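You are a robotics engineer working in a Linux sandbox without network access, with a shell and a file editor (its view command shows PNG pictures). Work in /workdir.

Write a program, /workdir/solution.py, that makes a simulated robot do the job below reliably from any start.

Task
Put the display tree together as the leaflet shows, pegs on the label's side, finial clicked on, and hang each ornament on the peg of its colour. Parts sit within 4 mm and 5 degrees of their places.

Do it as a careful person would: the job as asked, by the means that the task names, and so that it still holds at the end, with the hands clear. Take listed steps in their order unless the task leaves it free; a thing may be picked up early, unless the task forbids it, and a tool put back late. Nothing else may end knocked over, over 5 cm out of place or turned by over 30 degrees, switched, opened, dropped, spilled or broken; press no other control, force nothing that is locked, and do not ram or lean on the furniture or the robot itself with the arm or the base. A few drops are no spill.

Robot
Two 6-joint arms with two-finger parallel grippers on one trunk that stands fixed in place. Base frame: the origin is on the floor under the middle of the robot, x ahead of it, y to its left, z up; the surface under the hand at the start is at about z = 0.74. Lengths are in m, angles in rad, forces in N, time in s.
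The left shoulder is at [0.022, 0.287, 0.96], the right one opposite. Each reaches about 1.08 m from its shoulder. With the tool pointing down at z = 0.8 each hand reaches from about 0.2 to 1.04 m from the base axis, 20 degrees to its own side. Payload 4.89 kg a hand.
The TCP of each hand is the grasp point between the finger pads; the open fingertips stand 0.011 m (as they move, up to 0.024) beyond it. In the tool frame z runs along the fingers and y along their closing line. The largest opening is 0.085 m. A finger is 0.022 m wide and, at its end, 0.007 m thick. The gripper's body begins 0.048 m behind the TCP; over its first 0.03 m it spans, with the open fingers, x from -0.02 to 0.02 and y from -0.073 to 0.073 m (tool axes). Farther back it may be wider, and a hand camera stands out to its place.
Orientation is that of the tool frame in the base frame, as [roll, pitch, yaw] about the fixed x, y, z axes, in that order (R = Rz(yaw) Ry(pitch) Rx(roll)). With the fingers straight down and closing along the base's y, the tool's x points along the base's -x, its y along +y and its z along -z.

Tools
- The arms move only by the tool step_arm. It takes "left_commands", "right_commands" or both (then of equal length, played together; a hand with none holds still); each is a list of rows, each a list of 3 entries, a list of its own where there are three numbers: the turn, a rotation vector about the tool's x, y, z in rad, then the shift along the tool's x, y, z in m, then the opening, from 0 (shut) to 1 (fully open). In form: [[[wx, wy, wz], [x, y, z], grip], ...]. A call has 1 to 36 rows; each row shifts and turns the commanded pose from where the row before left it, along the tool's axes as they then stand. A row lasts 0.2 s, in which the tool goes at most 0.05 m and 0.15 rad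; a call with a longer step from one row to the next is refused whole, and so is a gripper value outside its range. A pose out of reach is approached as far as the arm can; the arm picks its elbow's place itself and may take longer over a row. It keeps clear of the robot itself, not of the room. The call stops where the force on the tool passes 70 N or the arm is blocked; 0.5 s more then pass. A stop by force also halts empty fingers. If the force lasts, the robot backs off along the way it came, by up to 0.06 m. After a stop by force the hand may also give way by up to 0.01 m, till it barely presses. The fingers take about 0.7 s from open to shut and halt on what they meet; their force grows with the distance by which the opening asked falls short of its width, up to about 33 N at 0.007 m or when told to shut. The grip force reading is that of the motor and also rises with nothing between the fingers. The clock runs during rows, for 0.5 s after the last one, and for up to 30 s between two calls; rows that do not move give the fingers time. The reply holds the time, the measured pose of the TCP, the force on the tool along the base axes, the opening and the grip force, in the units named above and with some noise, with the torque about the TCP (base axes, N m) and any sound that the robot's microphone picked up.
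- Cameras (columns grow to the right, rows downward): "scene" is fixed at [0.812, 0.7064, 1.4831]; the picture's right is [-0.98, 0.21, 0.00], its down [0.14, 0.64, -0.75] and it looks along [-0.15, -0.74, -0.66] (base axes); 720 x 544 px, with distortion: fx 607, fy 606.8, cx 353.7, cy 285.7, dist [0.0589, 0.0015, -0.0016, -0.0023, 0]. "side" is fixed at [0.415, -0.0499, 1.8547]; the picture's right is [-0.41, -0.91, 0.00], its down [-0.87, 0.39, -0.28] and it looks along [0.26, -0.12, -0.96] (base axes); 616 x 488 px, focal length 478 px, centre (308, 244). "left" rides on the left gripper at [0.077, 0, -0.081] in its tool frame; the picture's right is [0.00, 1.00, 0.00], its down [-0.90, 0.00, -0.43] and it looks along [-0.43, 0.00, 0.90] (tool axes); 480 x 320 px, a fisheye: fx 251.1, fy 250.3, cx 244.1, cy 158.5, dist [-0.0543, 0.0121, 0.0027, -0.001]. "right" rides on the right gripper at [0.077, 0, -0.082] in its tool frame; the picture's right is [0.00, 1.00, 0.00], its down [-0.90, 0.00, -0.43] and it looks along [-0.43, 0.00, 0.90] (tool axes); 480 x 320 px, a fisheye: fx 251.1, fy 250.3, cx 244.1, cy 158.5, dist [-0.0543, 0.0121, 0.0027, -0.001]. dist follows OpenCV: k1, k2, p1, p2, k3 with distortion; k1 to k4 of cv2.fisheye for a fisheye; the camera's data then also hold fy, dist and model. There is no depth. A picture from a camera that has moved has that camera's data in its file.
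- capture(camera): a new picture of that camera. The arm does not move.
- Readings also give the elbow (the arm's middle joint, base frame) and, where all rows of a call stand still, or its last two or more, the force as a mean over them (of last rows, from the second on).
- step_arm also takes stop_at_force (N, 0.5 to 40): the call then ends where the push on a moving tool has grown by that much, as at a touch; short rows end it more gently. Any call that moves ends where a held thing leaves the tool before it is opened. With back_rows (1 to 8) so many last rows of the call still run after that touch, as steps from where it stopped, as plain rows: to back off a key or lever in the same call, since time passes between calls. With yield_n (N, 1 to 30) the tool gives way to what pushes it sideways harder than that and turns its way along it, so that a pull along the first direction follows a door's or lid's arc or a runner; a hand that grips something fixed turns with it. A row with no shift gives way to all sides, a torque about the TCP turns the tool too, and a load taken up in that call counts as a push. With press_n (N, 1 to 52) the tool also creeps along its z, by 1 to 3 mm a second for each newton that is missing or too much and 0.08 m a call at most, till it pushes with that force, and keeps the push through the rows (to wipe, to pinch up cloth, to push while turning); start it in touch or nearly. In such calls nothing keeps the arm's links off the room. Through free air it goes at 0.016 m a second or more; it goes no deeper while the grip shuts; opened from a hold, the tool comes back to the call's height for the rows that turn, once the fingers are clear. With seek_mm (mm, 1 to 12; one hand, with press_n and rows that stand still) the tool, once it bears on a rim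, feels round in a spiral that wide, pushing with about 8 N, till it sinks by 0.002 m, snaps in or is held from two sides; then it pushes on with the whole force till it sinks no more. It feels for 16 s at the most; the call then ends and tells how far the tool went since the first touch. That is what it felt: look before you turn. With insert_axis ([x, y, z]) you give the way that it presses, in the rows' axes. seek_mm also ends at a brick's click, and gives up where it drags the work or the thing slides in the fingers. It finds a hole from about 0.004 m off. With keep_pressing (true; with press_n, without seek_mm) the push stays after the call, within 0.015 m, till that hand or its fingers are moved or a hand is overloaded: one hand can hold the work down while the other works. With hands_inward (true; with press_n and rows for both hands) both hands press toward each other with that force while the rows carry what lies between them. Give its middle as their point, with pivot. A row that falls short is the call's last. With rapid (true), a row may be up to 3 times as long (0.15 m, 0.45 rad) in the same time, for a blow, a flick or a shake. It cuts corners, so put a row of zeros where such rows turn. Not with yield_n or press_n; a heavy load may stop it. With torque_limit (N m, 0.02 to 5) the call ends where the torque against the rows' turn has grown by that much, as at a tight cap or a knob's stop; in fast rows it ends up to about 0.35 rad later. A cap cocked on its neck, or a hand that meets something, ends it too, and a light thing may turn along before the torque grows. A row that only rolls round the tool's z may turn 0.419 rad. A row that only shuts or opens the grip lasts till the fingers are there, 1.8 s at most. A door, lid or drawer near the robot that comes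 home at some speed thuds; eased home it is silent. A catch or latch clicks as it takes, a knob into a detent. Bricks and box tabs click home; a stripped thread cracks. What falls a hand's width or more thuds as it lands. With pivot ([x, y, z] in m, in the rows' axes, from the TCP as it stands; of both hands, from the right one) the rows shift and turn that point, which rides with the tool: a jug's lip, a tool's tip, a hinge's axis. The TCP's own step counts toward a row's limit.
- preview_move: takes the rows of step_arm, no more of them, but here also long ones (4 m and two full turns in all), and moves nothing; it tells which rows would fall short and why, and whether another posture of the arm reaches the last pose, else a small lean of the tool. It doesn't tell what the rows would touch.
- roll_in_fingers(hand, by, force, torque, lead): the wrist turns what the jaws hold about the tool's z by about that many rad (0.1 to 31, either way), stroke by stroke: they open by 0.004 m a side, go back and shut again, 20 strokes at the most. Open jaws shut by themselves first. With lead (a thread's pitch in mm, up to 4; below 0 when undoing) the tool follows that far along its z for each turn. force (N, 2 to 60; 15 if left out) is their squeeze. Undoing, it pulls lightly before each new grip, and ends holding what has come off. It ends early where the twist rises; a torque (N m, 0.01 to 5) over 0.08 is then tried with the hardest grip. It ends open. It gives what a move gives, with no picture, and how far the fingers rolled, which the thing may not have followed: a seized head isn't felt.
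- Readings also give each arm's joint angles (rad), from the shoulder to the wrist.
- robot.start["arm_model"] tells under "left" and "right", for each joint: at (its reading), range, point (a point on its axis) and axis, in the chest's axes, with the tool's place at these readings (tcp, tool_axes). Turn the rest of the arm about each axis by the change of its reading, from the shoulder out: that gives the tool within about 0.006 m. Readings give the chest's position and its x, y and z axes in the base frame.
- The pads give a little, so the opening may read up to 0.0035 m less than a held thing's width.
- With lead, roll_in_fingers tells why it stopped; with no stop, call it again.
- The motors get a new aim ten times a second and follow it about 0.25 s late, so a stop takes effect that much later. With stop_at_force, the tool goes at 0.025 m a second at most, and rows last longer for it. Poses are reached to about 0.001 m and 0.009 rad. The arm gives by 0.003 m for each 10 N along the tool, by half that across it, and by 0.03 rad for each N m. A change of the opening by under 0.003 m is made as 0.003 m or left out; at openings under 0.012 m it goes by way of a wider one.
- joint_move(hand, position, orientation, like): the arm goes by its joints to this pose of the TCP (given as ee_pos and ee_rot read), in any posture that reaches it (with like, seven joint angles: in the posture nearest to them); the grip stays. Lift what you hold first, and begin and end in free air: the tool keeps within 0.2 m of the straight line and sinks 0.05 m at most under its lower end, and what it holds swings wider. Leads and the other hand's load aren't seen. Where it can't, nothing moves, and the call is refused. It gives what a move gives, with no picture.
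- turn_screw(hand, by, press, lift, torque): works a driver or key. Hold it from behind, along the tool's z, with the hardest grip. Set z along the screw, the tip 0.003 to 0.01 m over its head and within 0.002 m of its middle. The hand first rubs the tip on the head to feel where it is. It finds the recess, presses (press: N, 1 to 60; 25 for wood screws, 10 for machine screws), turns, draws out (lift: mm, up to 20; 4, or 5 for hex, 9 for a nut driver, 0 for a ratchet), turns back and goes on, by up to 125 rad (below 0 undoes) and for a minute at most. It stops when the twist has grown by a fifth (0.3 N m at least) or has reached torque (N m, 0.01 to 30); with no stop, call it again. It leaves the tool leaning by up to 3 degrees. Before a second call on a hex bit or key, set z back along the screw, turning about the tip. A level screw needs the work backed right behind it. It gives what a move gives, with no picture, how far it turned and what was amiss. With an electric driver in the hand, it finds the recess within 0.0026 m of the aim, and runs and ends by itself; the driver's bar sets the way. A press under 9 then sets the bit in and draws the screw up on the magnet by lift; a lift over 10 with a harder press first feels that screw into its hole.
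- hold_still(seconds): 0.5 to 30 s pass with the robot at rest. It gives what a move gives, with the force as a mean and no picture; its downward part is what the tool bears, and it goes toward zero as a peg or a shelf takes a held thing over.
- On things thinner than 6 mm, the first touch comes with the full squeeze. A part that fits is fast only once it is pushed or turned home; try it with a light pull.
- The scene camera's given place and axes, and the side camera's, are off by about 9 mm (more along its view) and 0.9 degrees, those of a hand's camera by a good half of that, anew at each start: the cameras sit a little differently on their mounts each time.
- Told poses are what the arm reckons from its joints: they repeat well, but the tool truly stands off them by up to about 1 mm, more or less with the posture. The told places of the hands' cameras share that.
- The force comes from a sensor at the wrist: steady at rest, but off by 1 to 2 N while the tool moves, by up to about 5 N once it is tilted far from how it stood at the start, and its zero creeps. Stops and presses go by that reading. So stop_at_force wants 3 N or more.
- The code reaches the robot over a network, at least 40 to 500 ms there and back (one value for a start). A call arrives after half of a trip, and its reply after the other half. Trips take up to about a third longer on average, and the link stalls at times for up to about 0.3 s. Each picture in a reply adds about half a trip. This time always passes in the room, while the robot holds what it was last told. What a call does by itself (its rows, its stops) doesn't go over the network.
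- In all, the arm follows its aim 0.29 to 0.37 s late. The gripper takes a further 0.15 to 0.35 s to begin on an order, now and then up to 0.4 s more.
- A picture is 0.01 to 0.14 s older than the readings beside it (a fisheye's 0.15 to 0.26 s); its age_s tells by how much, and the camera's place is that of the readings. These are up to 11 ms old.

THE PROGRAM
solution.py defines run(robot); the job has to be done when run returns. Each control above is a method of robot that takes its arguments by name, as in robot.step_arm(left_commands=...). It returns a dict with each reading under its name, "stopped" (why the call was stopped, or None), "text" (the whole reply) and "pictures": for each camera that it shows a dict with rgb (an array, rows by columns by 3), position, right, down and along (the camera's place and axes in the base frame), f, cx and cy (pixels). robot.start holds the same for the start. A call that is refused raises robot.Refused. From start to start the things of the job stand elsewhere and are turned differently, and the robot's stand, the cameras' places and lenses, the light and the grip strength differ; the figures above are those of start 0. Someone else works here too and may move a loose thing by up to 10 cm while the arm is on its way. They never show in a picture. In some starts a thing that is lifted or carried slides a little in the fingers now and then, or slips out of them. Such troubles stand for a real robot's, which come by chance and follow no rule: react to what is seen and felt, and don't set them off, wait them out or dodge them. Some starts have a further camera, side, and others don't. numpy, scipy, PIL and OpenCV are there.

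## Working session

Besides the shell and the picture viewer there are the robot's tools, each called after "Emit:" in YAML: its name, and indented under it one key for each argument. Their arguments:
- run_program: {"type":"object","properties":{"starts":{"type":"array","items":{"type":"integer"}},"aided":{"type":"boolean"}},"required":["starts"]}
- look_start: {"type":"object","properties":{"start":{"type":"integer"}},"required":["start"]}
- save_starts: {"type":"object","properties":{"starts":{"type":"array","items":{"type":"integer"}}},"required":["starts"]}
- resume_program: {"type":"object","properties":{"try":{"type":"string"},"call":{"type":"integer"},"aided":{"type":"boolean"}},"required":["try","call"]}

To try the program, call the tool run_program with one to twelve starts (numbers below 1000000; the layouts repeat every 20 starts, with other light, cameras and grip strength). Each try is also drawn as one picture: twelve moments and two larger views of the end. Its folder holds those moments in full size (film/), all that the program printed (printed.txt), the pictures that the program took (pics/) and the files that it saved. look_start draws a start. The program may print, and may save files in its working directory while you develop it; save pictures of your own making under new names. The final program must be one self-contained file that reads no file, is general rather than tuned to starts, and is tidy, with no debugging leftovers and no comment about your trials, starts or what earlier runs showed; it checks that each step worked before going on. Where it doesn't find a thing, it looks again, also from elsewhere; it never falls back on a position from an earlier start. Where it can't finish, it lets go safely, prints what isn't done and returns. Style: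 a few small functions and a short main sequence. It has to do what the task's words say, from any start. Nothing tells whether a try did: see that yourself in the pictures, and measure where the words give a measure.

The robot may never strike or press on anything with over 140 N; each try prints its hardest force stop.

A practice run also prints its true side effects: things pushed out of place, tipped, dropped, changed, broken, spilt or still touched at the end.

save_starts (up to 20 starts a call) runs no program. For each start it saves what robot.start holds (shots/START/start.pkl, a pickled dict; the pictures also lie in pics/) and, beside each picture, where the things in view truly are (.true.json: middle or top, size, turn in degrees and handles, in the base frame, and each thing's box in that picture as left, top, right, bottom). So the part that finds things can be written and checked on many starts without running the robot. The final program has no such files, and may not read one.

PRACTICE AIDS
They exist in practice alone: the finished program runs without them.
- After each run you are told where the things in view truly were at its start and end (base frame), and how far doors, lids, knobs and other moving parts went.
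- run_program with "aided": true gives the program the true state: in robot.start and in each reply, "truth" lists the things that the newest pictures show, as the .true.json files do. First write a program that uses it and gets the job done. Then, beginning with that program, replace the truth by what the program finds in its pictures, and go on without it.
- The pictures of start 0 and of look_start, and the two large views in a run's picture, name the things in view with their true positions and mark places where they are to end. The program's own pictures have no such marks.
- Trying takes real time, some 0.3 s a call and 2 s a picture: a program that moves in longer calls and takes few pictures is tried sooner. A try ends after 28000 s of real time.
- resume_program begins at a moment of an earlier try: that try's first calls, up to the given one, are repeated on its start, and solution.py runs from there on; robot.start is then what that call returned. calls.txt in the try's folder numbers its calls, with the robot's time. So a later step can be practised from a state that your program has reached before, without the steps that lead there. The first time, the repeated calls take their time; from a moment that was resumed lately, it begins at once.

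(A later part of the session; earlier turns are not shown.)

View /workdir/view/all_scene0.png

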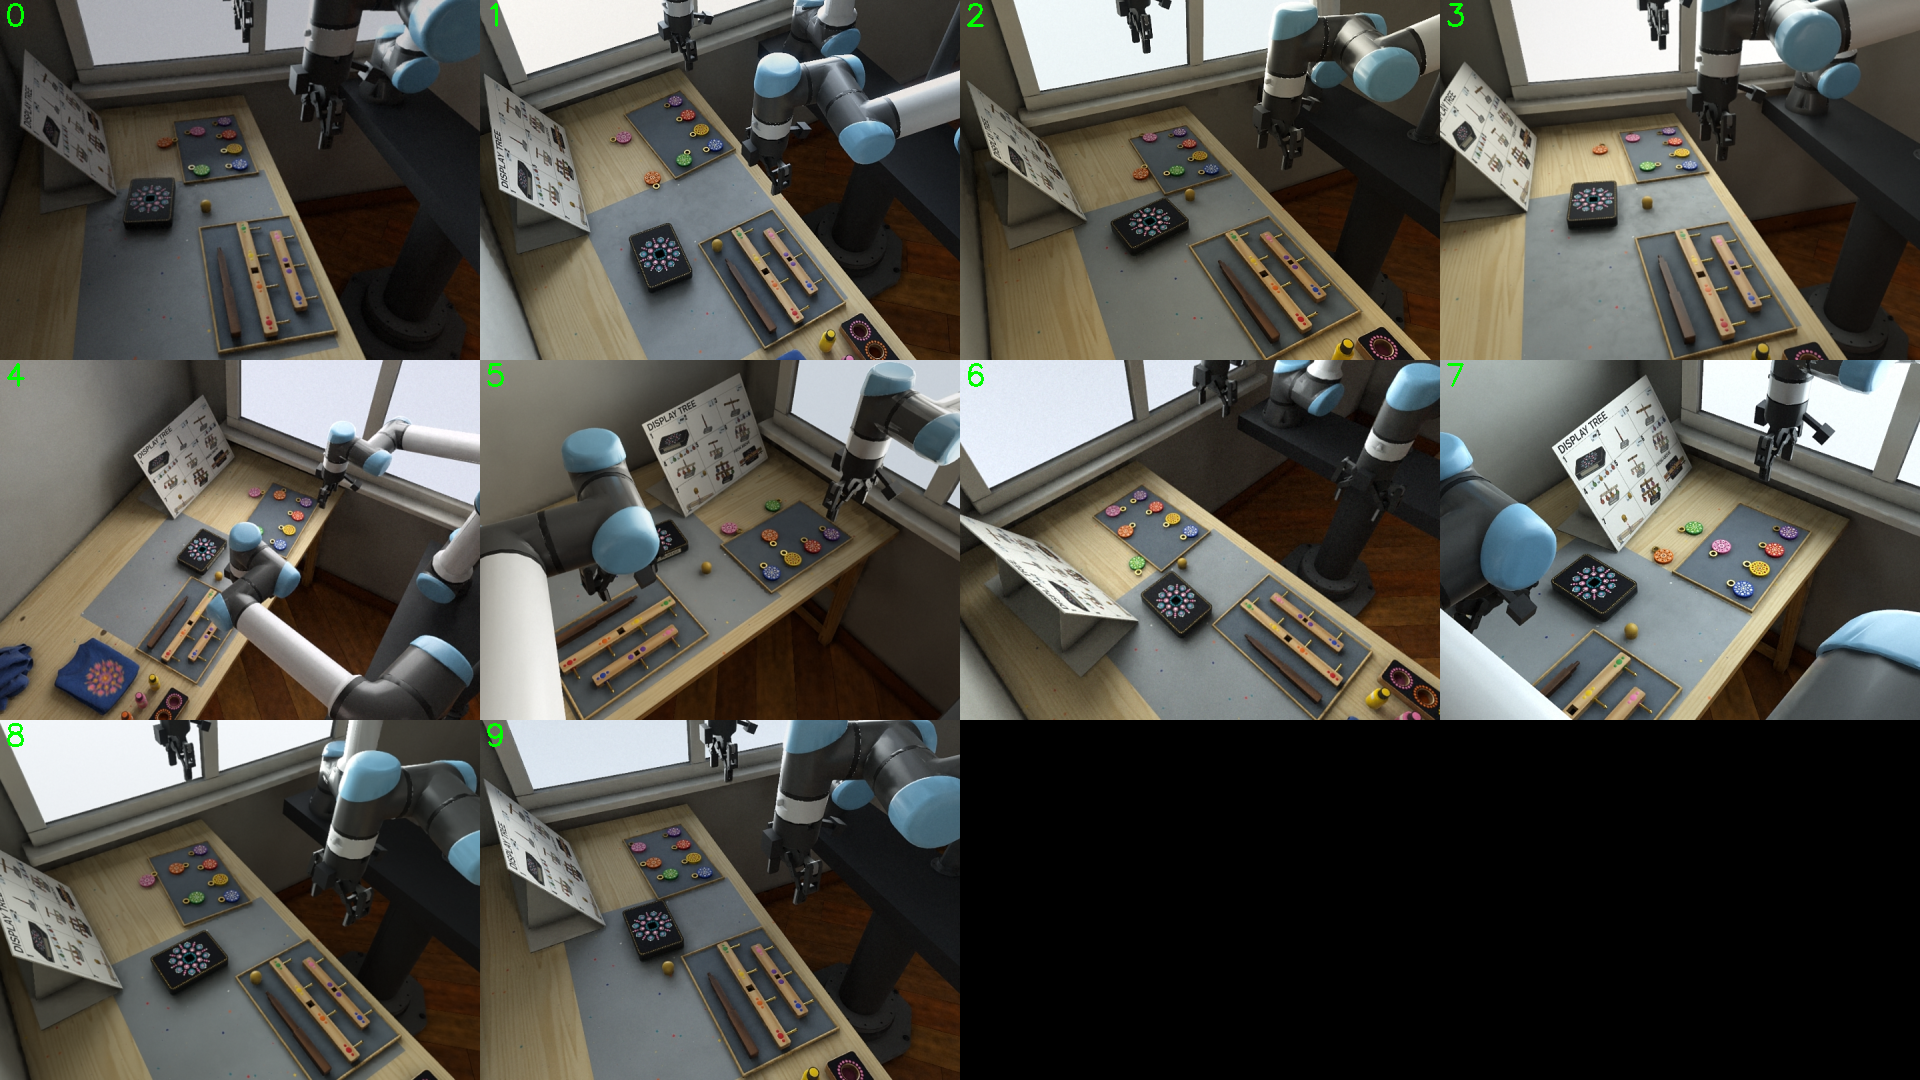

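View /workdir/view/all_scene1.png

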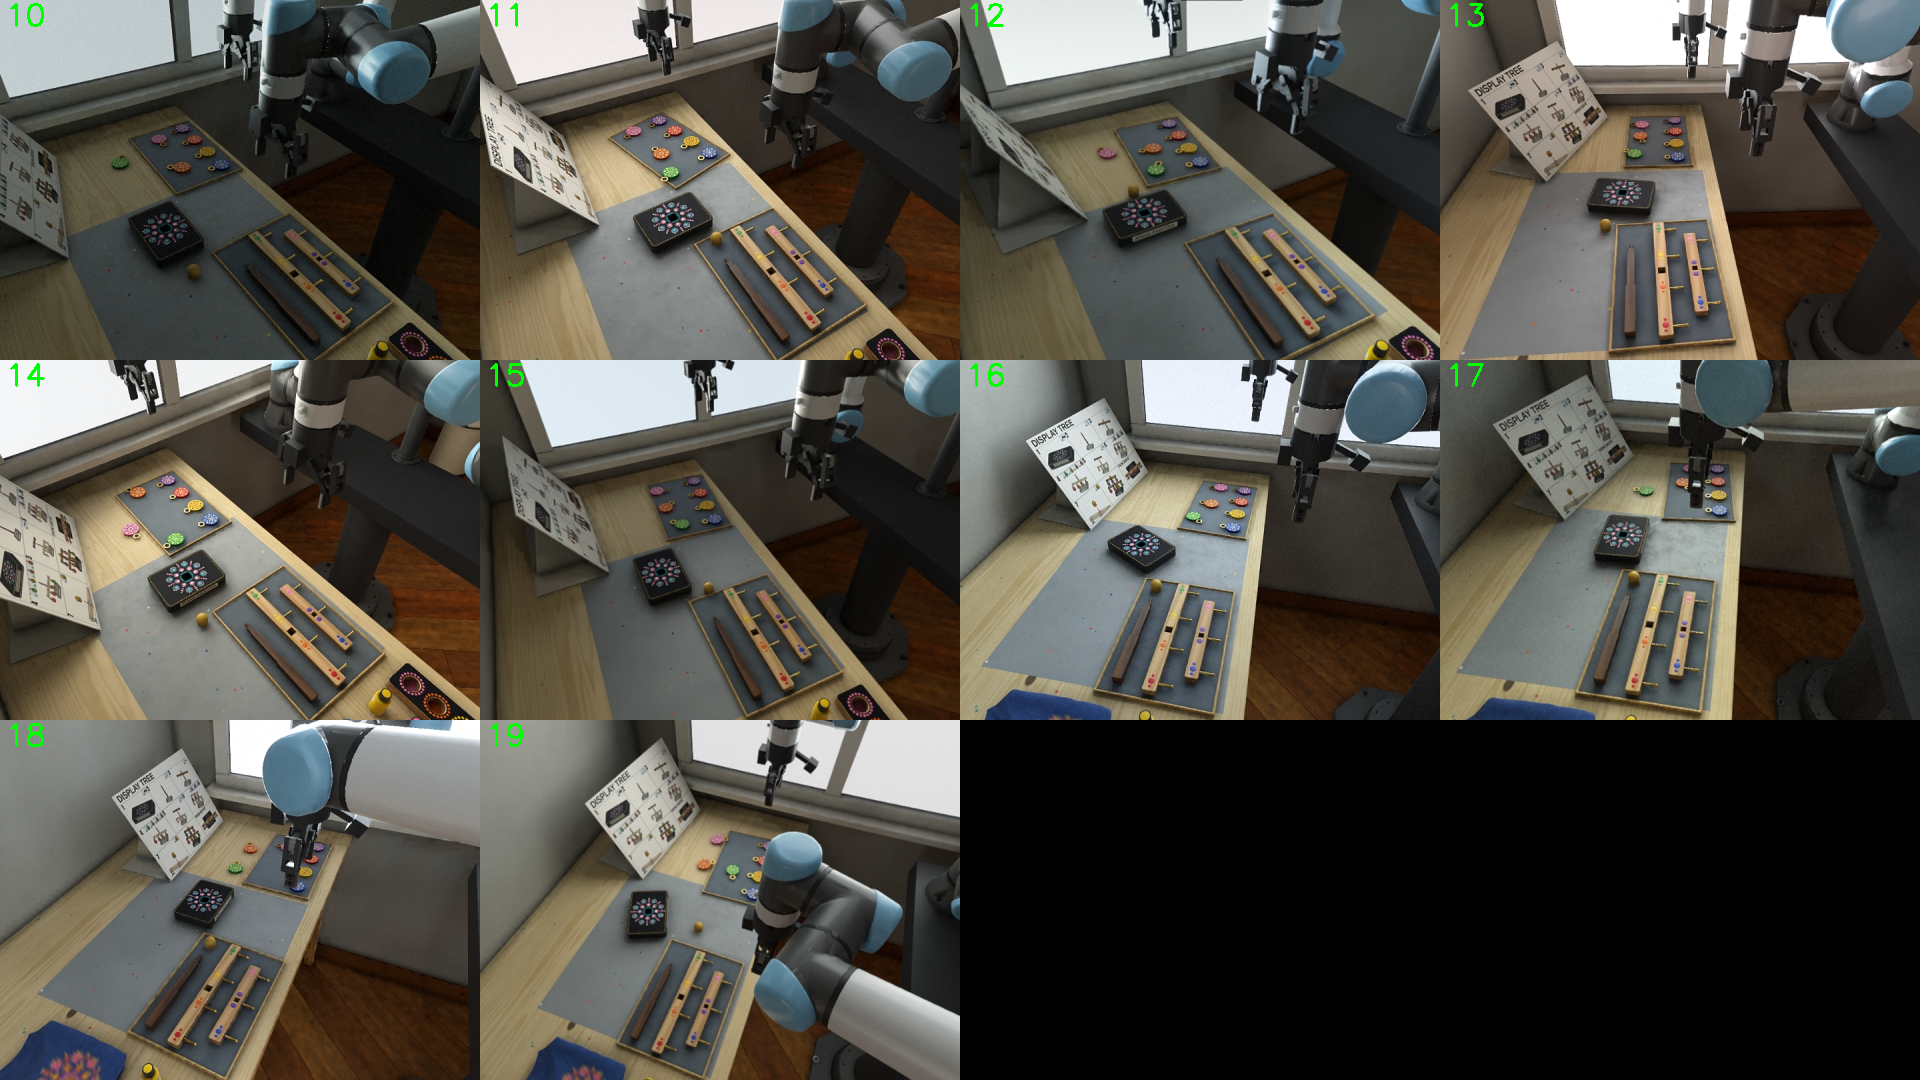

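```bash
cd /workdir; cat > dev/tab.py <<'E'
import json,glob
for s in range(20):
    th={}
    for f in glob.glob(f'shots/{s}/pics/*.true.json'):
        for t in json.load(open(f))['things']: th[t['name']]=t
    def g(n):
        t=th[n]; return f"{n.split()[0][:3] if 'tray' not in n else n[:3]+'T'}({t['centre'][0]:.2f},{t['centre'][1]:.2f},{t['yaw']:.0f}{',t'+str(t['tilt']) if t['tilt'] not in(0,90) else ''})"
    print(s,' '.join(g(n) for n in['tree foot','gold finial','stick tray','ornament tray','green ornament','orange ornament','pink ornament']))
    if s==0: print(set(th))
    allth=globals().setdefault('A',set()); allth|=set(th)
print(allth)
E
python3 dev/tab.py
```

```text
0 tre(0.87,-0.09,81) gol(0.73,-0.05,-126) stiT(0.64,0.18,-92) ornT(0.67,-0.33,-90) gre(0.72,-0.21,-127) ora(0.80,-0.37,97,t6) pin(0.71,-0.41,-94)
{'green ornament', 'gold finial', 'stick tray', 'red ornament', 'tree foot', 'purple ornament', 'stepped mast', 'orange ornament', 'long peg arm', 'short peg arm', 'ornament tray', 'pink ornament', 'yellow ornament', 'blue ornament'}
1 tre(0.85,0.05,-96) gol(0.70,0.10,90) stiT(0.62,0.23,-90) ornT(0.59,-0.34,-86) gre(0.63,-0.23,136) ora(0.75,-0.20,-5) pin(0.77,-0.40,-105)
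2 tre(0.80,-0.04,10) gol(0.66,-0.11,-98) stiT(0.62,0.22,-88) ornT(0.61,-0.32,-90) gre(0.66,-0.23,-92) ora(0.74,-0.28,141,t7) pin(0.66,-0.46,-147,t2)
3 tre(0.87,-0.09,81) gol(0.73,-0.06,-27) stiT(0.67,0.23,-90) ornT(0.63,-0.34,-90) gre(0.68,-0.25,97) ora(0.81,-0.40,161) pin(0.69,-0.45,-178)
4 tre(0.87,-0.10,-91) gol(0.76,-0.04,166) stiT(0.72,0.17,-89) ornT(0.70,-0.40,-87) gre(0.74,-0.29,40) ora(0.76,-0.51,178) pin(0.84,-0.47,120,t6)
5 tre(0.94,-0.06,-97) gol(0.78,-0.12,-179) stiT(0.73,0.16,-89) ornT(0.71,-0.38,-90) gre(0.86,-0.46,-168) ora(0.75,-0.34,66) pin(0.85,-0.28,118,t6)
6 tre(0.92,-0.10,-90) gol(0.81,-0.19,65) stiT(0.77,0.17,-90) ornT(0.77,-0.38,-87) gre(0.91,-0.28,-32) ora(0.84,-0.41,101) pin(0.82,-0.50,65)
7 tre(0.82,-0.07,0) gol(0.67,-0.03,120) stiT(0.62,0.17,-90) ornT(0.61,-0.40,-88) gre(0.77,-0.38,-45) ora(0.77,-0.26,-106) pin(0.66,-0.36,-4)
8 tre(0.78,-0.12,2) gol(0.67,0.01,90) stiT(0.59,0.14,-90) ornT(0.62,-0.40,-96) gre(0.67,-0.32,-98) ora(0.64,-0.47,91) pin(0.74,-0.47,114,t7)
9 tre(0.76,-0.15,-90) gol(0.77,-0.02,-70) stiT(0.60,0.12,-88) ornT(0.61,-0.43,-87) gre(0.66,-0.35,-89) ora(0.69,-0.43,-106) pin(0.70,-0.53,-149)
10 tre(0.82,-0.15,-89) gol(0.82,-0.01,-38) stiT(0.64,0.12,-89) ornT(0.62,-0.43,-90) gre(0.80,-0.50,149) ora(0.67,-0.37,-127) pin(0.65,-0.53,-2)
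11 tre(0.79,-0.04,3) gol(0.72,0.07,-17) stiT(0.65,0.21,-89) ornT(0.66,-0.34,-75) gre(0.72,-0.21,-58,t2) ora(0.70,-0.31,-167) pin(0.74,-0.45,-62)
12 tre(0.73,-0.08,179) gol(0.72,-0.19,-90) stiT(0.58,0.21,-93) ornT(0.55,-0.35,-96) gre(0.62,-0.25,143) ora(0.59,-0.35,-99) pin(0.71,-0.41,-163)
13 tre(0.82,-0.09,-8) gol(0.86,0.01,89) stiT(0.71,0.17,-87) ornT(0.72,-0.41,-90) gre(0.81,-0.32,-123,t2) ora(0.78,-0.41,14) pin(0.79,-0.50,-99)
14 tre(0.73,-0.05,178) gol(0.77,0.07,133) stiT(0.62,0.23,-90) ornT(0.61,-0.33,-90) gre(0.69,-0.20,-79,t1) ora(0.67,-0.46,-151,t1) pin(0.76,-0.31,1)
15 tre(0.82,-0.05,-90) gol(0.72,0.05,9) stiT(0.67,0.23,-90) ornT(0.64,-0.35,-95) gre(0.70,-0.25,-139) ora(0.70,-0.35,126) pin(0.70,-0.46,75)
16 tre(0.94,-0.05,-30) gol(0.85,0.10,90) stiT(0.77,0.23,-90) ornT(0.75,-0.34,-93) gre(0.82,-0.24,46) ora(0.79,-0.34,-96) pin(0.78,-0.46,-81)
17 tre(0.77,-0.05,-88) gol(0.70,0.10,90) stiT(0.62,0.23,-90) ornT(0.59,-0.34,-84) gre(0.77,-0.30,-97) ora(0.64,-0.35,37) pin(0.63,-0.46,164)
18 tre(0.86,-0.10,-90) gol(0.78,0.04,88) stiT(0.70,0.17,-92) ornT(0.70,-0.41,-89) gre(0.86,-0.32,-164) ora(0.86,-0.45,-152) pin(0.75,-0.49,-93)
19 tre(0.94,-0.04,-67) gol(0.78,-0.06,154) stiT(0.72,0.17,-90) ornT(0.72,-0.36,-87) gre(0.75,-0.32,18) ora(0.85,-0.32,125,t7) pin(0.85,-0.46,107,t7)
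{'gold finial', 'tree foot', 'purple ornament', 'stepped mast', 'orange ornament', 'ornament tray', 'pink ornament', 'pink fabric paint', 'yellow ornament', 'blue ornament', 'green ornament', 'leaflet', 'stick tray', 'red ornament', 'long peg arm', 'short peg arm', 'yellow fabric paint'}
```

```bash
cd /workdir; grep -B0 -h leaflet view/layouts.txt; python3 - <<'E'
import pickle,cv2
for s,c in[(7,'scene'),(13,'scene'),(5,'scene')]:
    d=pickle.load(open(f'shots/{s}/start.pkl','rb'))
    im=d['pictures'][c]['rgb'][...,::-1]
    if s==7: cv2.imwrite('view/leaf7.png',cv2.resize(im[10:300,150:400],None,fx=4,fy=4,interpolation=cv2.INTER_CUBIC))
E
```

```text
    leaflet [1.038, -0.342, 0.873] [0.42, 0.193, 0.265] -93.0 0 [0.74, 1.005] 
```

View /workdir/view/leaf7.png

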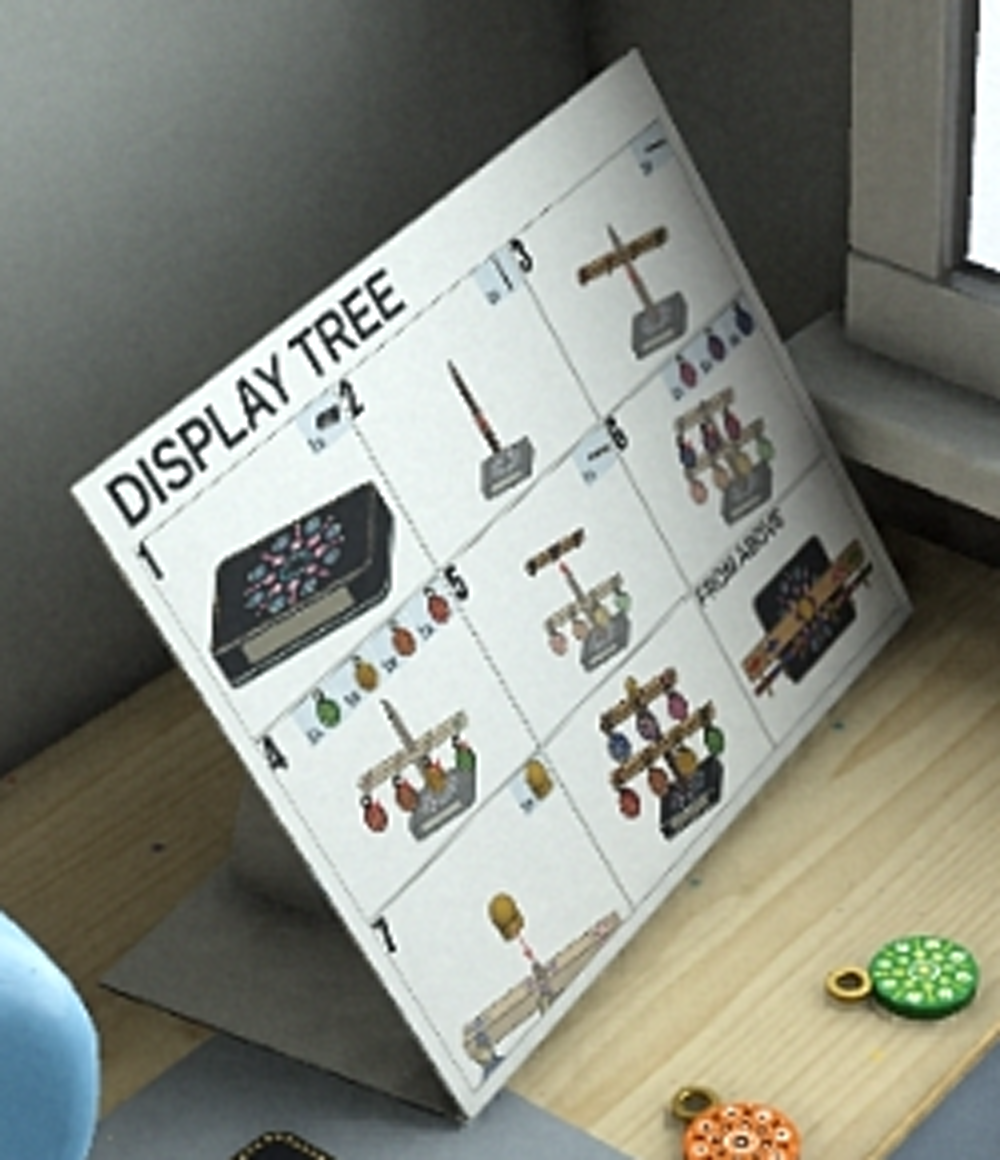

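```bash
cd /workdir; cat > dev/base.py <<'E'
import pickle
import numpy as np, cv2
from scipy.spatial.transform import Rotation as Rot

def pose(r, h):
    return np.array(r[h+'_ee_pos'], float), Rot.from_euler('xyz', r[h+'_ee_rot']).as_matrix()

def frame(z, y):
    z = np.array(z, float); z /= np.linalg.norm(z)
    y = np.array(y, float); y -= z*(y@z); y /= np.linalg.norm(y)
    return np.column_stack([np.cross(y, z), y, z])

def down(yaw=0., pitch=0.):
    return Rot.from_euler('z', yaw, degrees=True).as_matrix() @ Rot.from_euler('y', -pitch, degrees=True).as_matrix() @ np.diag([-1., 1, -1])

def rows(p0, R0, p1, R1, grip, step=0.045, turn=0.14):
    w = Rot.from_matrix(R0.T@R1).as_rotvec()
    n = int(max(1, np.ceil(np.linalg.norm(p1-p0)/step), np.ceil(np.linalg.norm(w)/turn)))
    out = []
    for i in range(n):
        R = R0 @ Rot.from_rotvec(w*i/n).as_matrix()
        out.append([(w/n).tolist(), (R.T@(p1-p0)/n).tolist(), grip])
    return out

class B:
    def __init__(s, robot):
        s.robot = robot; s.r = robot.start; s.grip = {'left': 1., 'right': 1.}; s.n = 0
    def go(s, h, p, R=None, grip=None, step=0.045, hold=0, **kw):
        p0, R0 = pose(s.r, h)
        R = R0 if R is None else R
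        if grip is not None: s.grip[h] = grip
        rs = rows(p0, R0, np.array(p, float), R, s.grip[h], step) + [[[0,0,0],[0,0,0],s.grip[h]]]*hold
        for i in range(0, len(rs), 36):
            s.r = s.robot.step_arm(**{h+'_commands': rs[i:i+36]}, **kw)
            if s.r['stopped']: break
        p1, R1 = pose(s.r, h)
        print(h, 'go', np.round(p, 4), 'err mm', np.round((p1-p)*1e3, 1), 'rot', np.round(np.degrees(Rot.from_matrix(R1@R.T).as_rotvec()), 2), 'F', s.r[h+'_wrist_force'], 'w', s.r[h+'_gripper_width'], s.r['stopped'], list(s.r.get('pictures', {})), 't', s.r['time'])
        return s.r
    def snap(s, cam, name):
        r = s.robot.capture(camera=cam)
        pickle.dump(r, open(name+'.pkl', 'wb'))
        return r
E
cat dev/base.py > solution.py; cat >> solution.py <<'E'
def run(robot):
    b = B(robot)
    T = {t['name']: t for t in robot.start['truth']}
    r = b.go('right', [0.75, -0.34, 1.05], down(0, 40), hold=2)
    print(r['text']); print(r.keys())
    r = b.snap('right', 'leaf0'); print(r['text']); print(r.keys())
    for i, y in enumerate([-0.24, -0.44]):
        b.go('right', [0.88, y, 1.0], down(0, 25), hold=2); b.snap('right', f'leafa{i}')
        b.go('right', [0.87, y, 0.88], down(0, 30), hold=2); b.snap('right', f'leafb{i}')
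    b.go('right', [0.65, -0.34, 0.95], down(), hold=2); b.snap('right', 'orn0')
    c = np.array(T['yellow ornament']['centre'])
    b.go('right', [c[0]+0.01, c[1], 0.80], down(), hold=2); b.snap('right', 'orn1')
    b.go('right', [c[0]-0.01, c[1], 0.79], down(0, 30), hold=2); b.snap('right', 'orn2')
    b.go('right', [0.55, -0.4, 1.0], down())
    c = np.array(T['tree foot']['centre'])
    b.go('left', [c[0], c[1], 0.95], down(), hold=2); b.snap('left', 'foot0')
    b.go('left', [c[0]+0.01, c[1], 0.81], down(), hold=2); b.snap('left', 'foot1')
    c = np.array(T['gold finial']['centre'])
    b.go('left', [c[0], c[1], 0.81], down(), hold=2); b.snap('left', 'fin0')
    b.go('left', [c[0]-0.03, c[1], 0.80], down(0, 35), hold=2); b.snap('left', 'fin1')
    c = np.array(T['long peg arm']['centre'])
    b.go('left', [c[0], c[1], 0.92], down(), hold=2); b.snap('left', 'st0')
    for i, (dx, dy) in enumerate([(0, -0.08), (0, 0), (0, 0.08), (0.09, 0.1), (0.09, 0.02), (0.09, -0.05), (-0.07, 0)]):
        b.go('left', [c[0]+dx+0.01, c[1]+dy, 0.80], down(), hold=2); b.snap('left', f'st{i+1}')
    b.go('left', [c[0], c[1], 0.95], down(), hold=2)
E
```

```text
(no output)
```

Emit:
run_program:
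  starts: [1]
  aided: true

```text
start 1: the program ran to its end; ended at 44 s after 42 calls; force stops 0; side effects: none; picture: runs/003_start1/film.png
truly, at the start (base frame, m): tree foot middle [0.846, 0.052, 0.755], turned -96.0 degrees; stepped mast middle [0.7, 0.254, 0.755], turned -90.0 degrees; red ornament middle [0.546, -0.387, 0.749], turned -86.0 degrees; orange ornament middle [0.75, -0.197, 0.744], turned -5.0 degrees; yellow ornament middle [0.54, -0.306, 0.749], turned -82.0 degrees; green ornament middle [0.63, -0.227, 0.749], turned 136.0 degrees; long peg arm middle [0.616, 0.225, 0.753], turned -90.0 degrees; blue ornament middle [0.533, -0.227, 0.749], turned -87.0 degrees; purple ornament middle [0.552, -0.466, 0.749], turned -82.0 degrees; pink ornament middle [0.766, -0.403, 0.744], turned -105.0 degrees; short peg arm middle [0.542, 0.225, 0.753], turned -90.0 degrees; gold finial middle [0.7, 0.095, 0.761], turned 90.0 degrees; ornament tray middle [0.595, -0.343, 0.744], turned -86.0 degrees; stick tray middle [0.62, 0.225, 0.744], turned -90.0 degrees; yellow fabric paint middle [0.61, 0.45, 0.779], turned -60.0 degrees
truly, at the end (base frame, m): tree foot middle [0.846, 0.052, 0.755], turned -96.0 degrees; stepped mast middle [0.7, 0.254, 0.755], turned -90.0 degrees; red ornament middle [0.546, -0.387, 0.749], turned -86.0 degrees; orange ornament middle [0.75, -0.197, 0.744], turned -5.0 degrees; yellow ornament middle [0.54, -0.306, 0.749], turned -82.0 degrees; green ornament middle [0.63, -0.227, 0.749], turned 136.0 degrees; long peg arm middle [0.616, 0.225, 0.753], turned -90.0 degrees; blue ornament middle [0.533, -0.227, 0.749], turned -87.0 degrees; purple ornament middle [0.552, -0.466, 0.749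], turned -82.0 degrees; pink ornament middle [0.766, -0.403, 0.744], turned -105.0 degrees; short peg arm middle [0.542, 0.225, 0.753], turned -90.0 degrees; gold finial middle [0.7, 0.095, 0.761], turned 90.0 degrees; stick tray middle [0.62, 0.225, 0.744], turned -90.0 degrees; ornament tray middle [0.595, -0.343, 0.744], turned -86.0 degrees; yellow fabric paint middle [0.61, 0.45, 0.779], turned -60.0 degrees; pink fabric paint middle [0.61, 0.515, 0.779], turned -75.0 degrees
ctures'])
right go [ 0.88 -0.24  1.  ] err mm [ 0.1  0.4 -1. ] rot [-0.19  0.19  0.12] F [-0.9, 0.3, 0.0] w 0.0851 None [] t 4.2
right go [ 0.87 -0.24  0.88] err mm [ 0.  -0.6 -0.2] rot [0.08 0.09 0.08] F [-0.4, 1.0, 0.6] w 0.0851 None [] t 6.0
right go [ 0.88 -0.44  1.  ] err mm [-0.8  0.6  0.6] rot [ 0.24 -0.21  0.02] F [-1.3, 0.7, 0.1] w 0.0851 None [] t 8.4
right go [ 0.87 -0.44  0.88] err mm [-0.3 -0.4 -0.6] rot [-0.08  0.21  0.16] F [-1.2, 0.9, 0.7] w 0.0851 None [] t 10.2
right go [ 0.65 -0.34  0.95] err mm [ 1.1  1.5 -0.6] rot [ 0.09 -0.11 -0.26] F [0.2, 0.0, -0.2] w 0.0851 None [] t 12.6
right go [ 0.55  -0.306  0.8  ] err mm [-0.3 -0.7  0.5] rot [ 0.09 -0.11 -0.26] F [0.4, -1.0, -0.4] w 0.0851 None [] t 14.8
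right go [ 0.53  -0.306  0.79 ] err mm [-0.2 -0.2 -0.7] rot [-0.33  0.09  0.07] F [-1.1, 0.5, 0.0] w 0.0851 None [] t 16.8
right go [ 0.55 -0.4   1.  ] err mm [ 0.3 -0.2  0.2] rot [ 0.21 -0.23  0.21] F [0.2, -0.5, 0.1] w 0.0851 None [] t 18.8
left go [0.846 0.052 0.95 ] err mm [-0.3 -0.1 -0.3] rot [-0.02  0.   -0.03] F [-0.5, 0.1, 0.0] w 0.0851 None [] t 21.4
left go [0.856 0.052 0.81 ] err mm [0.2 0.4 0.1] rot [-0.02  0.   -0.03] F [0.0, -0.2, 0.5] w 0.0851 None [] t 23.4
left go [0.7   0.095 0.81 ] err mm [-0.9 -0.4  0.3] rot [-0.02  0.   -0.03] F [0.5, -0.4, 0.5] w 0.0851 None [] t 25.4
left go [0.67  0.095 0.8  ] err mm [ 0.7 -0.3 -0.1] rot [ 0.17  0.11 -0.09] F [0.0, 0.3, 1.4] w 0.0851 None [] t 27.6
left go [0.616 0.225 0.92 ] err mm [-1.2  0.7  0.2] rot [-0.32 -0.23  0.09] F [0.4, -0.8, -0.2] w 0.0851 None [] t 29.8
left go [0.626 0.145 0.8  ] err mm [ 0.1  0.2 -0.8] rot [0.49 0.11 0.09] F [-0.4, 0.1, 0.3] w 0.0851 None [] t 31.8
left go [0.626 0.225 0.8  ] err mm [ 0.  -0.6  0.1] rot [-0.26 -0.11  0.09] F [0.1, -1.0, 0.1] w 0.0851 None [] t 33.5
left go [0.626 0.305 0.8  ] err mm [-0.1  0.7 -0.2] rot [0.03 0.29 0.02] F [0.3, -0.5, 0.1] w 0.0851 None [] t 35.1
left go [0.716 0.325 0.8  ] err mm [ 0.2 -0.2 -0.1] rot [-0.21 -0.11  0.03] F [0.0, -0.4, -0.1] w 0.0851 None [] t 36.9
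left go [0.716 0.245 0.8  ] err mm [0.  0.1 0.1] rot [ 0.38  0.06 -0.03] F [0.2, 0.2, 0.2] w 0.0851 None [] t 38.5
left go [0.716 0.175 0.8  ] err mm [-0.2  0.  -0.2] rot [-0.21 -0.11  0.09] F [0.0, 0.5, 0.3] w 0.0851 None [] t 40.1
left go [0.556 0.225 0.8  ] err mm [0.  0.5 0.3] rot [-0.32 -0.23  0.09] F [0.2, -0.5, 0.2] w 0.0851 None [] t 42.1
left go [0.616 0.225 0.95 ] err mm [ 0.7 -1.1  0.1] rot [0.38 0.11 0.02] F [-0.3, -0.6, 0.0] w 0.0851 None [] t 44.1
```

```bash
cd /workdir; ls runs/003_start1 runs/003_start1/pics | head -100; head -60 runs/003_start1/printed.txt | cut -c1-400; cat > dev/mont.py <<'E'
import sys,pickle,cv2,numpy as np
def load(f):
    if f.endswith('.pkl'):
        d=pickle.load(open(f,'rb')); return list(d['pictures'].values())[0]['rgb'][...,::-1].copy()
    return cv2.imread(f)
out,cols,sc=sys.argv[1],int(sys.argv[2]),float(sys.argv[3])
ims=[]
for f in sys.argv[4:]:
    im=load(f); im=cv2.resize(im,None,fx=sc,fy=sc,interpolation=cv2.INTER_CUBIC if sc>1 else cv2.INTER_AREA)
    if ims and im.shape!=ims[0].shape: im=cv2.resize(im,ims[0].shape[1::-1],interpolation=cv2.INTER_AREA)
    cv2.putText(im,f.split('/')[-1][:-4],(5,15),0,0.5,(0,255,0),1); ims.append(im)
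while len(ims)%cols: ims.append(ims[0]*0)
cv2.imwrite(out,np.vstack([np.hstack(ims[i:i+cols]) for i in range(0,len(ims),cols)]))
E
cd runs/003_start1; python3 ../../dev/mont.py ../../view/a.png 2 2 leafa0.pkl leafa1.pkl leafb0.pkl leafb1.pkl
```

```text
runs/003_start1:
calls.txt
film
film.png
fin0.pkl
fin1.pkl
foot0.pkl
foot1.pkl
leaf0.pkl
leafa0.pkl
leafa1.pkl
leafb0.pkl
leafb1.pkl
orn0.pkl
orn1.pkl
orn2.pkl
pics
printed.txt
solution.py
st0.pkl
st1.pkl
st2.pkl
st3.pkl
st4.pkl
st5.pkl
st6.pkl
st7.pkl

runs/003_start1/pics:
000_left.json
000_left.png
000_right.json
000_right.png
000_scene.json
000_scene.png
000_side.json
000_side.png
002_right.json
002_right.png
004_right.json
004_right.png
007_right.json
007_right.png
009_right.json
009_right.png
011_right.json
011_right.png
014_right.json
014_right.png
016_right.json
016_right.png
018_right.json
018_right.png
022_left.json
022_left.png
024_left.json
024_left.png
027_left.json
027_left.png
029_left.json
029_left.png
031_left.json
031_left.png
034_left.json
034_left.png
036_left.json
036_left.png
038_left.json
038_left.png
041_left.json
041_left.png
043_left.json
043_left.png
045_left.json
045_left.png
048_left.json
048_left.png
right go [ 0.75 -0.34  1.05] err mm [-0.5 -0.1  0. ] rot [ 0.07 -0.11 -0.15] F [-1.2, 2.2, 0.3] w 0.0851 None [] t 2.1
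time: 2.1
left_ee_pos: [0.6169, 0.152, 1.0635]
left_ee_rot: [3.142, 0.0, 3.141]
left_wrist_force: [0.1, -0.3, 0.1]
left_mean force: [-0.08, -0.12, 0.13]
left_torque: [0.06, 0.01, 0.0]
left_gripper_width: 0.0851
left_gripper_force: 0.0
left_joint angles: [0.23, 0.278, 0.0, 1.456, 1.733, 1.571, 0.23]
left_elbow: [0.1721, 0.3869, 1.369]
right_ee_pos: [0.7495, -0.3401, 1.05]
right_ee_rot: [3.14, 0.7, 3.138]
right_wrist_force: [-1.2, 2.2, 0.3]
right_mean force: [-0.64, 1.92, 1.56]
right_torque: [-0.23, -0.11, -0.2]
right_gripper_width: 0.0851
right_gripper_force: 0.0
right_joint angles: [-0.103, 0.258, 0.0, 1.847, 2.803, 1.506, -0.075]
right_elbow: [0.1691, -0.424, 1.3711]
right joints allow a turn about the tool's z of: [3.142, -2.967]
chest position: [-0.0001, -0.0, 0.96]
chest axes: [[1.0, 0.0, 0.0], [0.0, 1.0, 0.0], [0.0, 0.0, 1.0]]
dict_keys(['stopped', 'text', 'time', 'left_ee_pos', 'left_ee_rot', 'left_wrist_force', 'left_mean force', 'left_torque', 'left_gripper_width', 'left_gripper_force', 'left_joint angles', 'left_elbow', 'right_ee_pos', 'right_ee_rot', 'right_wrist_force', 'right_mean force', 'right_torque', 'right_gripper_width', 'right_gripper_force', 'right_joint angles', 'right_elbow', "right joints allow a turn 
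taken
dict_keys(['stopped', 'text', 'taken', 'truth', 'pictures'])
right go [ 0.88 -0.24  1.  ] err mm [ 0.1  0.4 -1. ] rot [-0.19  0.19  0.12] F [-0.9, 0.3, 0.0] w 0.0851 None [] t 4.2
right go [ 0.87 -0.24  0.88] err mm [ 0.  -0.6 -0.2] rot [0.08 0.09 0.08] F [-0.4, 1.0, 0.6] w 0.0851 None [] t 6.0
right go [ 0.88 -0.44  1.  ] err mm [-0.8  0.6  0.6] rot [ 0.24 -0.21  0.02] F [-1.3, 0.7, 0.1] w 0.0851 None [] t 8.4
right go [ 0.87 -0.44  0.88] err mm [-0.3 -0.4 -0.6] rot [-0.08  0.21  0.16] F [-1.2, 0.9, 0.7] w 0.0851 None [] t 10.2
right go [ 0.65 -0.34  0.95] err mm [ 1.1  1.5 -0.6] rot [ 0.09 -0.11 -0.26] F [0.2, 0.0, -0.2] w 0.0851 None [] t 12.6
right go [ 0.55  -0.306  0.8  ] err mm [-0.3 -0.7  0.5] rot [ 0.09 -0.11 -0.26] F [0.4, -1.0, -0.4] w 0.0851 None [] t 14.8
right go [ 0.53  -0.306  0.79 ] err mm [-0.2 -0.2 -0.7] rot [-0.33  0.09  0.07] F [-1.1, 0.5, 0.0] w 0.0851 None [] t 16.8
right go [ 0.55 -0.4   1.  ] err mm [ 0.3 -0.2  0.2] rot [ 0.21 -0.23  0.21] F [0.2, -0.5, 0.1] w 0.0851 None [] t 18.8
left go [0.846 0.052 0.95 ] err mm [-0.3 -0.1 -0.3] rot [-0.02  0.   -0.03] F [-0.5, 0.1, 0.0] w 0.0851 None [] t 21.4
left go [0.856 0.052 0.81 ] err mm [0.2 0.4 0.1] rot [-0.02  0.   -0.03] F [0.0, -0.2, 0.5] w 0.0851 None [] t 23.4
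left go [0.7   0.095 0.81 ] err mm [-0.9 -0.4  0.3] rot [-0.02  0.   -0.03] F [0.5, -0.4, 0.5] w 0.0851 None [] t 25.4
left go [0.67  0.095 0.8  ] err mm [ 0.7 -0.3 -0.1] rot [ 0.17  0.11 -0.09] F [0.0, 0.3, 1.4] w 0.0851 None [] t 27.6
left go [0.616 0.225 0.92 ] err mm [-1.2  0.7  0.2] rot [-0.32 -0.23  0.09] F [0.4, -0.8, -0.2] w 0.0851 None [] t 29.8
left go [0.626 0.145 0.8  ] err mm [ 0.1  0.2 -0.8] rot [0.49 0.11 0.09] F [-0.4, 0.1, 0.3] w 0.0851 None [] t 31.8
left go [0.626 0.225 0.8  ] err mm [ 0.  -0.6  0.1] rot [-0.26 -0.11  0.09] F [0.1, -1.0, 0.1] w 0.0851 None [] t 33.5
left go [0.626 0.305 0.8  ] err mm [-0.1  0.7 -0.2] rot [0.03 0.29 0.02] F [0.3, -0.5, 0.1] w 0.0851 None [] t 35.1
left go [0.716 0.325 0.8  ] err mm [ 0.2 -0.2 -0.1] rot [-0.21 -0.11  0.03] F [0.0, -0.4, -0.1] w 0.0851 None [] t 36.9
left go [0.716 0.245 0.8  ] err mm [0.  0.1 0.1] rot [ 0.38  0.06 -0.03] F [0.2, 0.2, 0.2] w 0.0851 None [] t 38.5
left go [0.716 0.175 0.8  ] err mm [-0.2  0.  -0.2] rot [-0.21 -0.11  0.09] F [0.0, 0.5, 0.3] w 0.0851 None [] t 40.1
left go [0.556 0.225 0.8  ] err mm [0.  0.5 0.3] rot [-0.32 -0.23  0.09] F [0.2, -0.5, 0.2] w 0.0851 None [] t 42.1
left go [0.616 0.225 0.95 ] err mm [ 0.7 -1.1  0.1] rot [0.38 0.11 0.02] F [-0.3, -0.6, 0.0] w 0.0851 None [] t 44.1
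```

View /workdir/view/a.png

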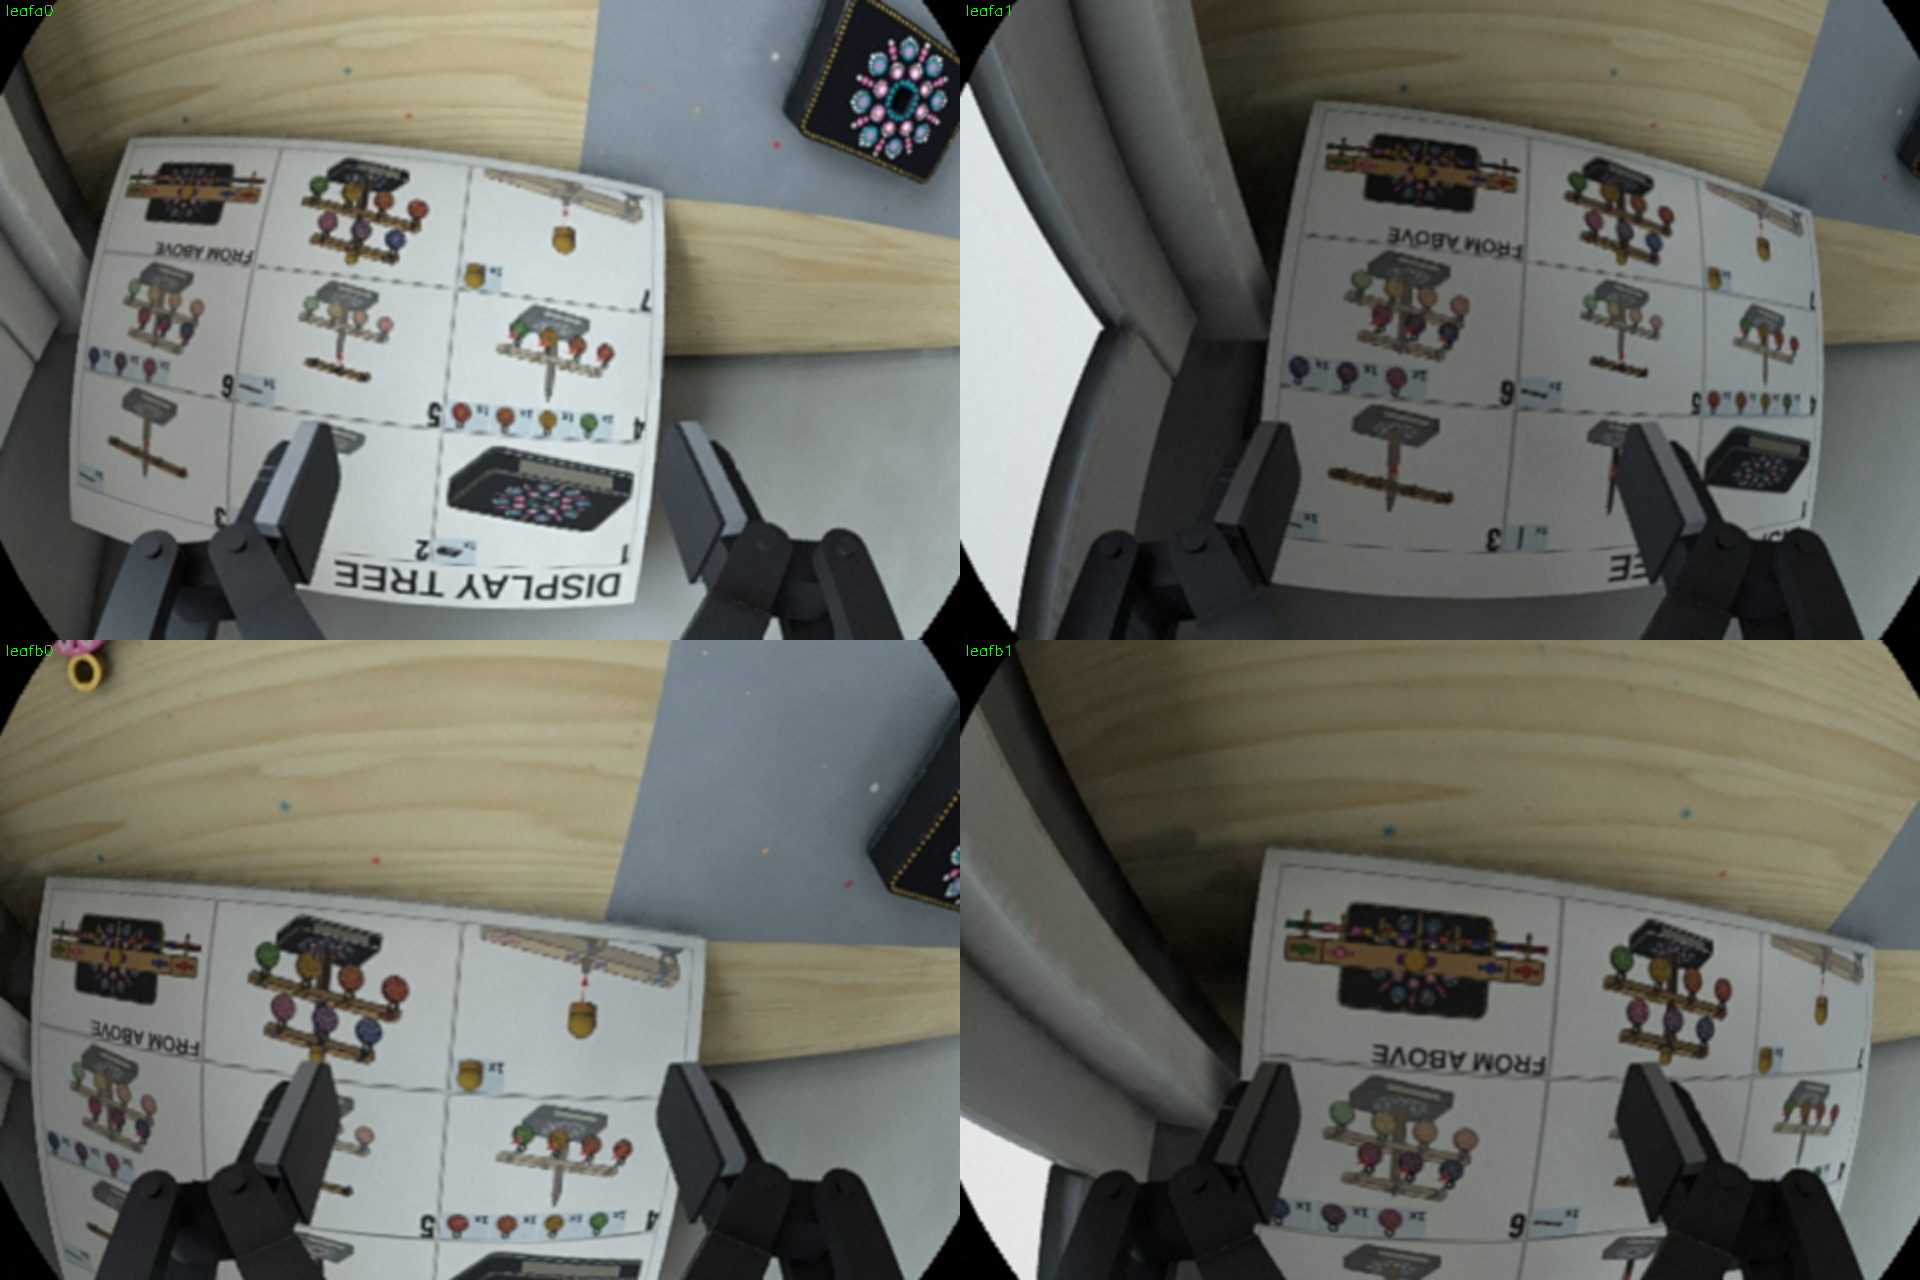

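```bash
cd /workdir/runs/003_start1; python3 ../../dev/mont.py ../../view/a.png 2 2 orn1.pkl orn2.pkl foot1.pkl fin1.pkl;  python3 ../../dev/mont.py ../../view/b.png 2 2 st0.pkl st2.pkl st5.pkl st6.pkl; cat calls.txt | head -8
```

```text
1 2.1 s step_arm
2 2.2 s capture
3 4.2 s step_arm
4 4.2 s capture
5 6.0 s step_arm
6 6.0 s capture
7 8.4 s step_arm
8 8.4 s capture
```

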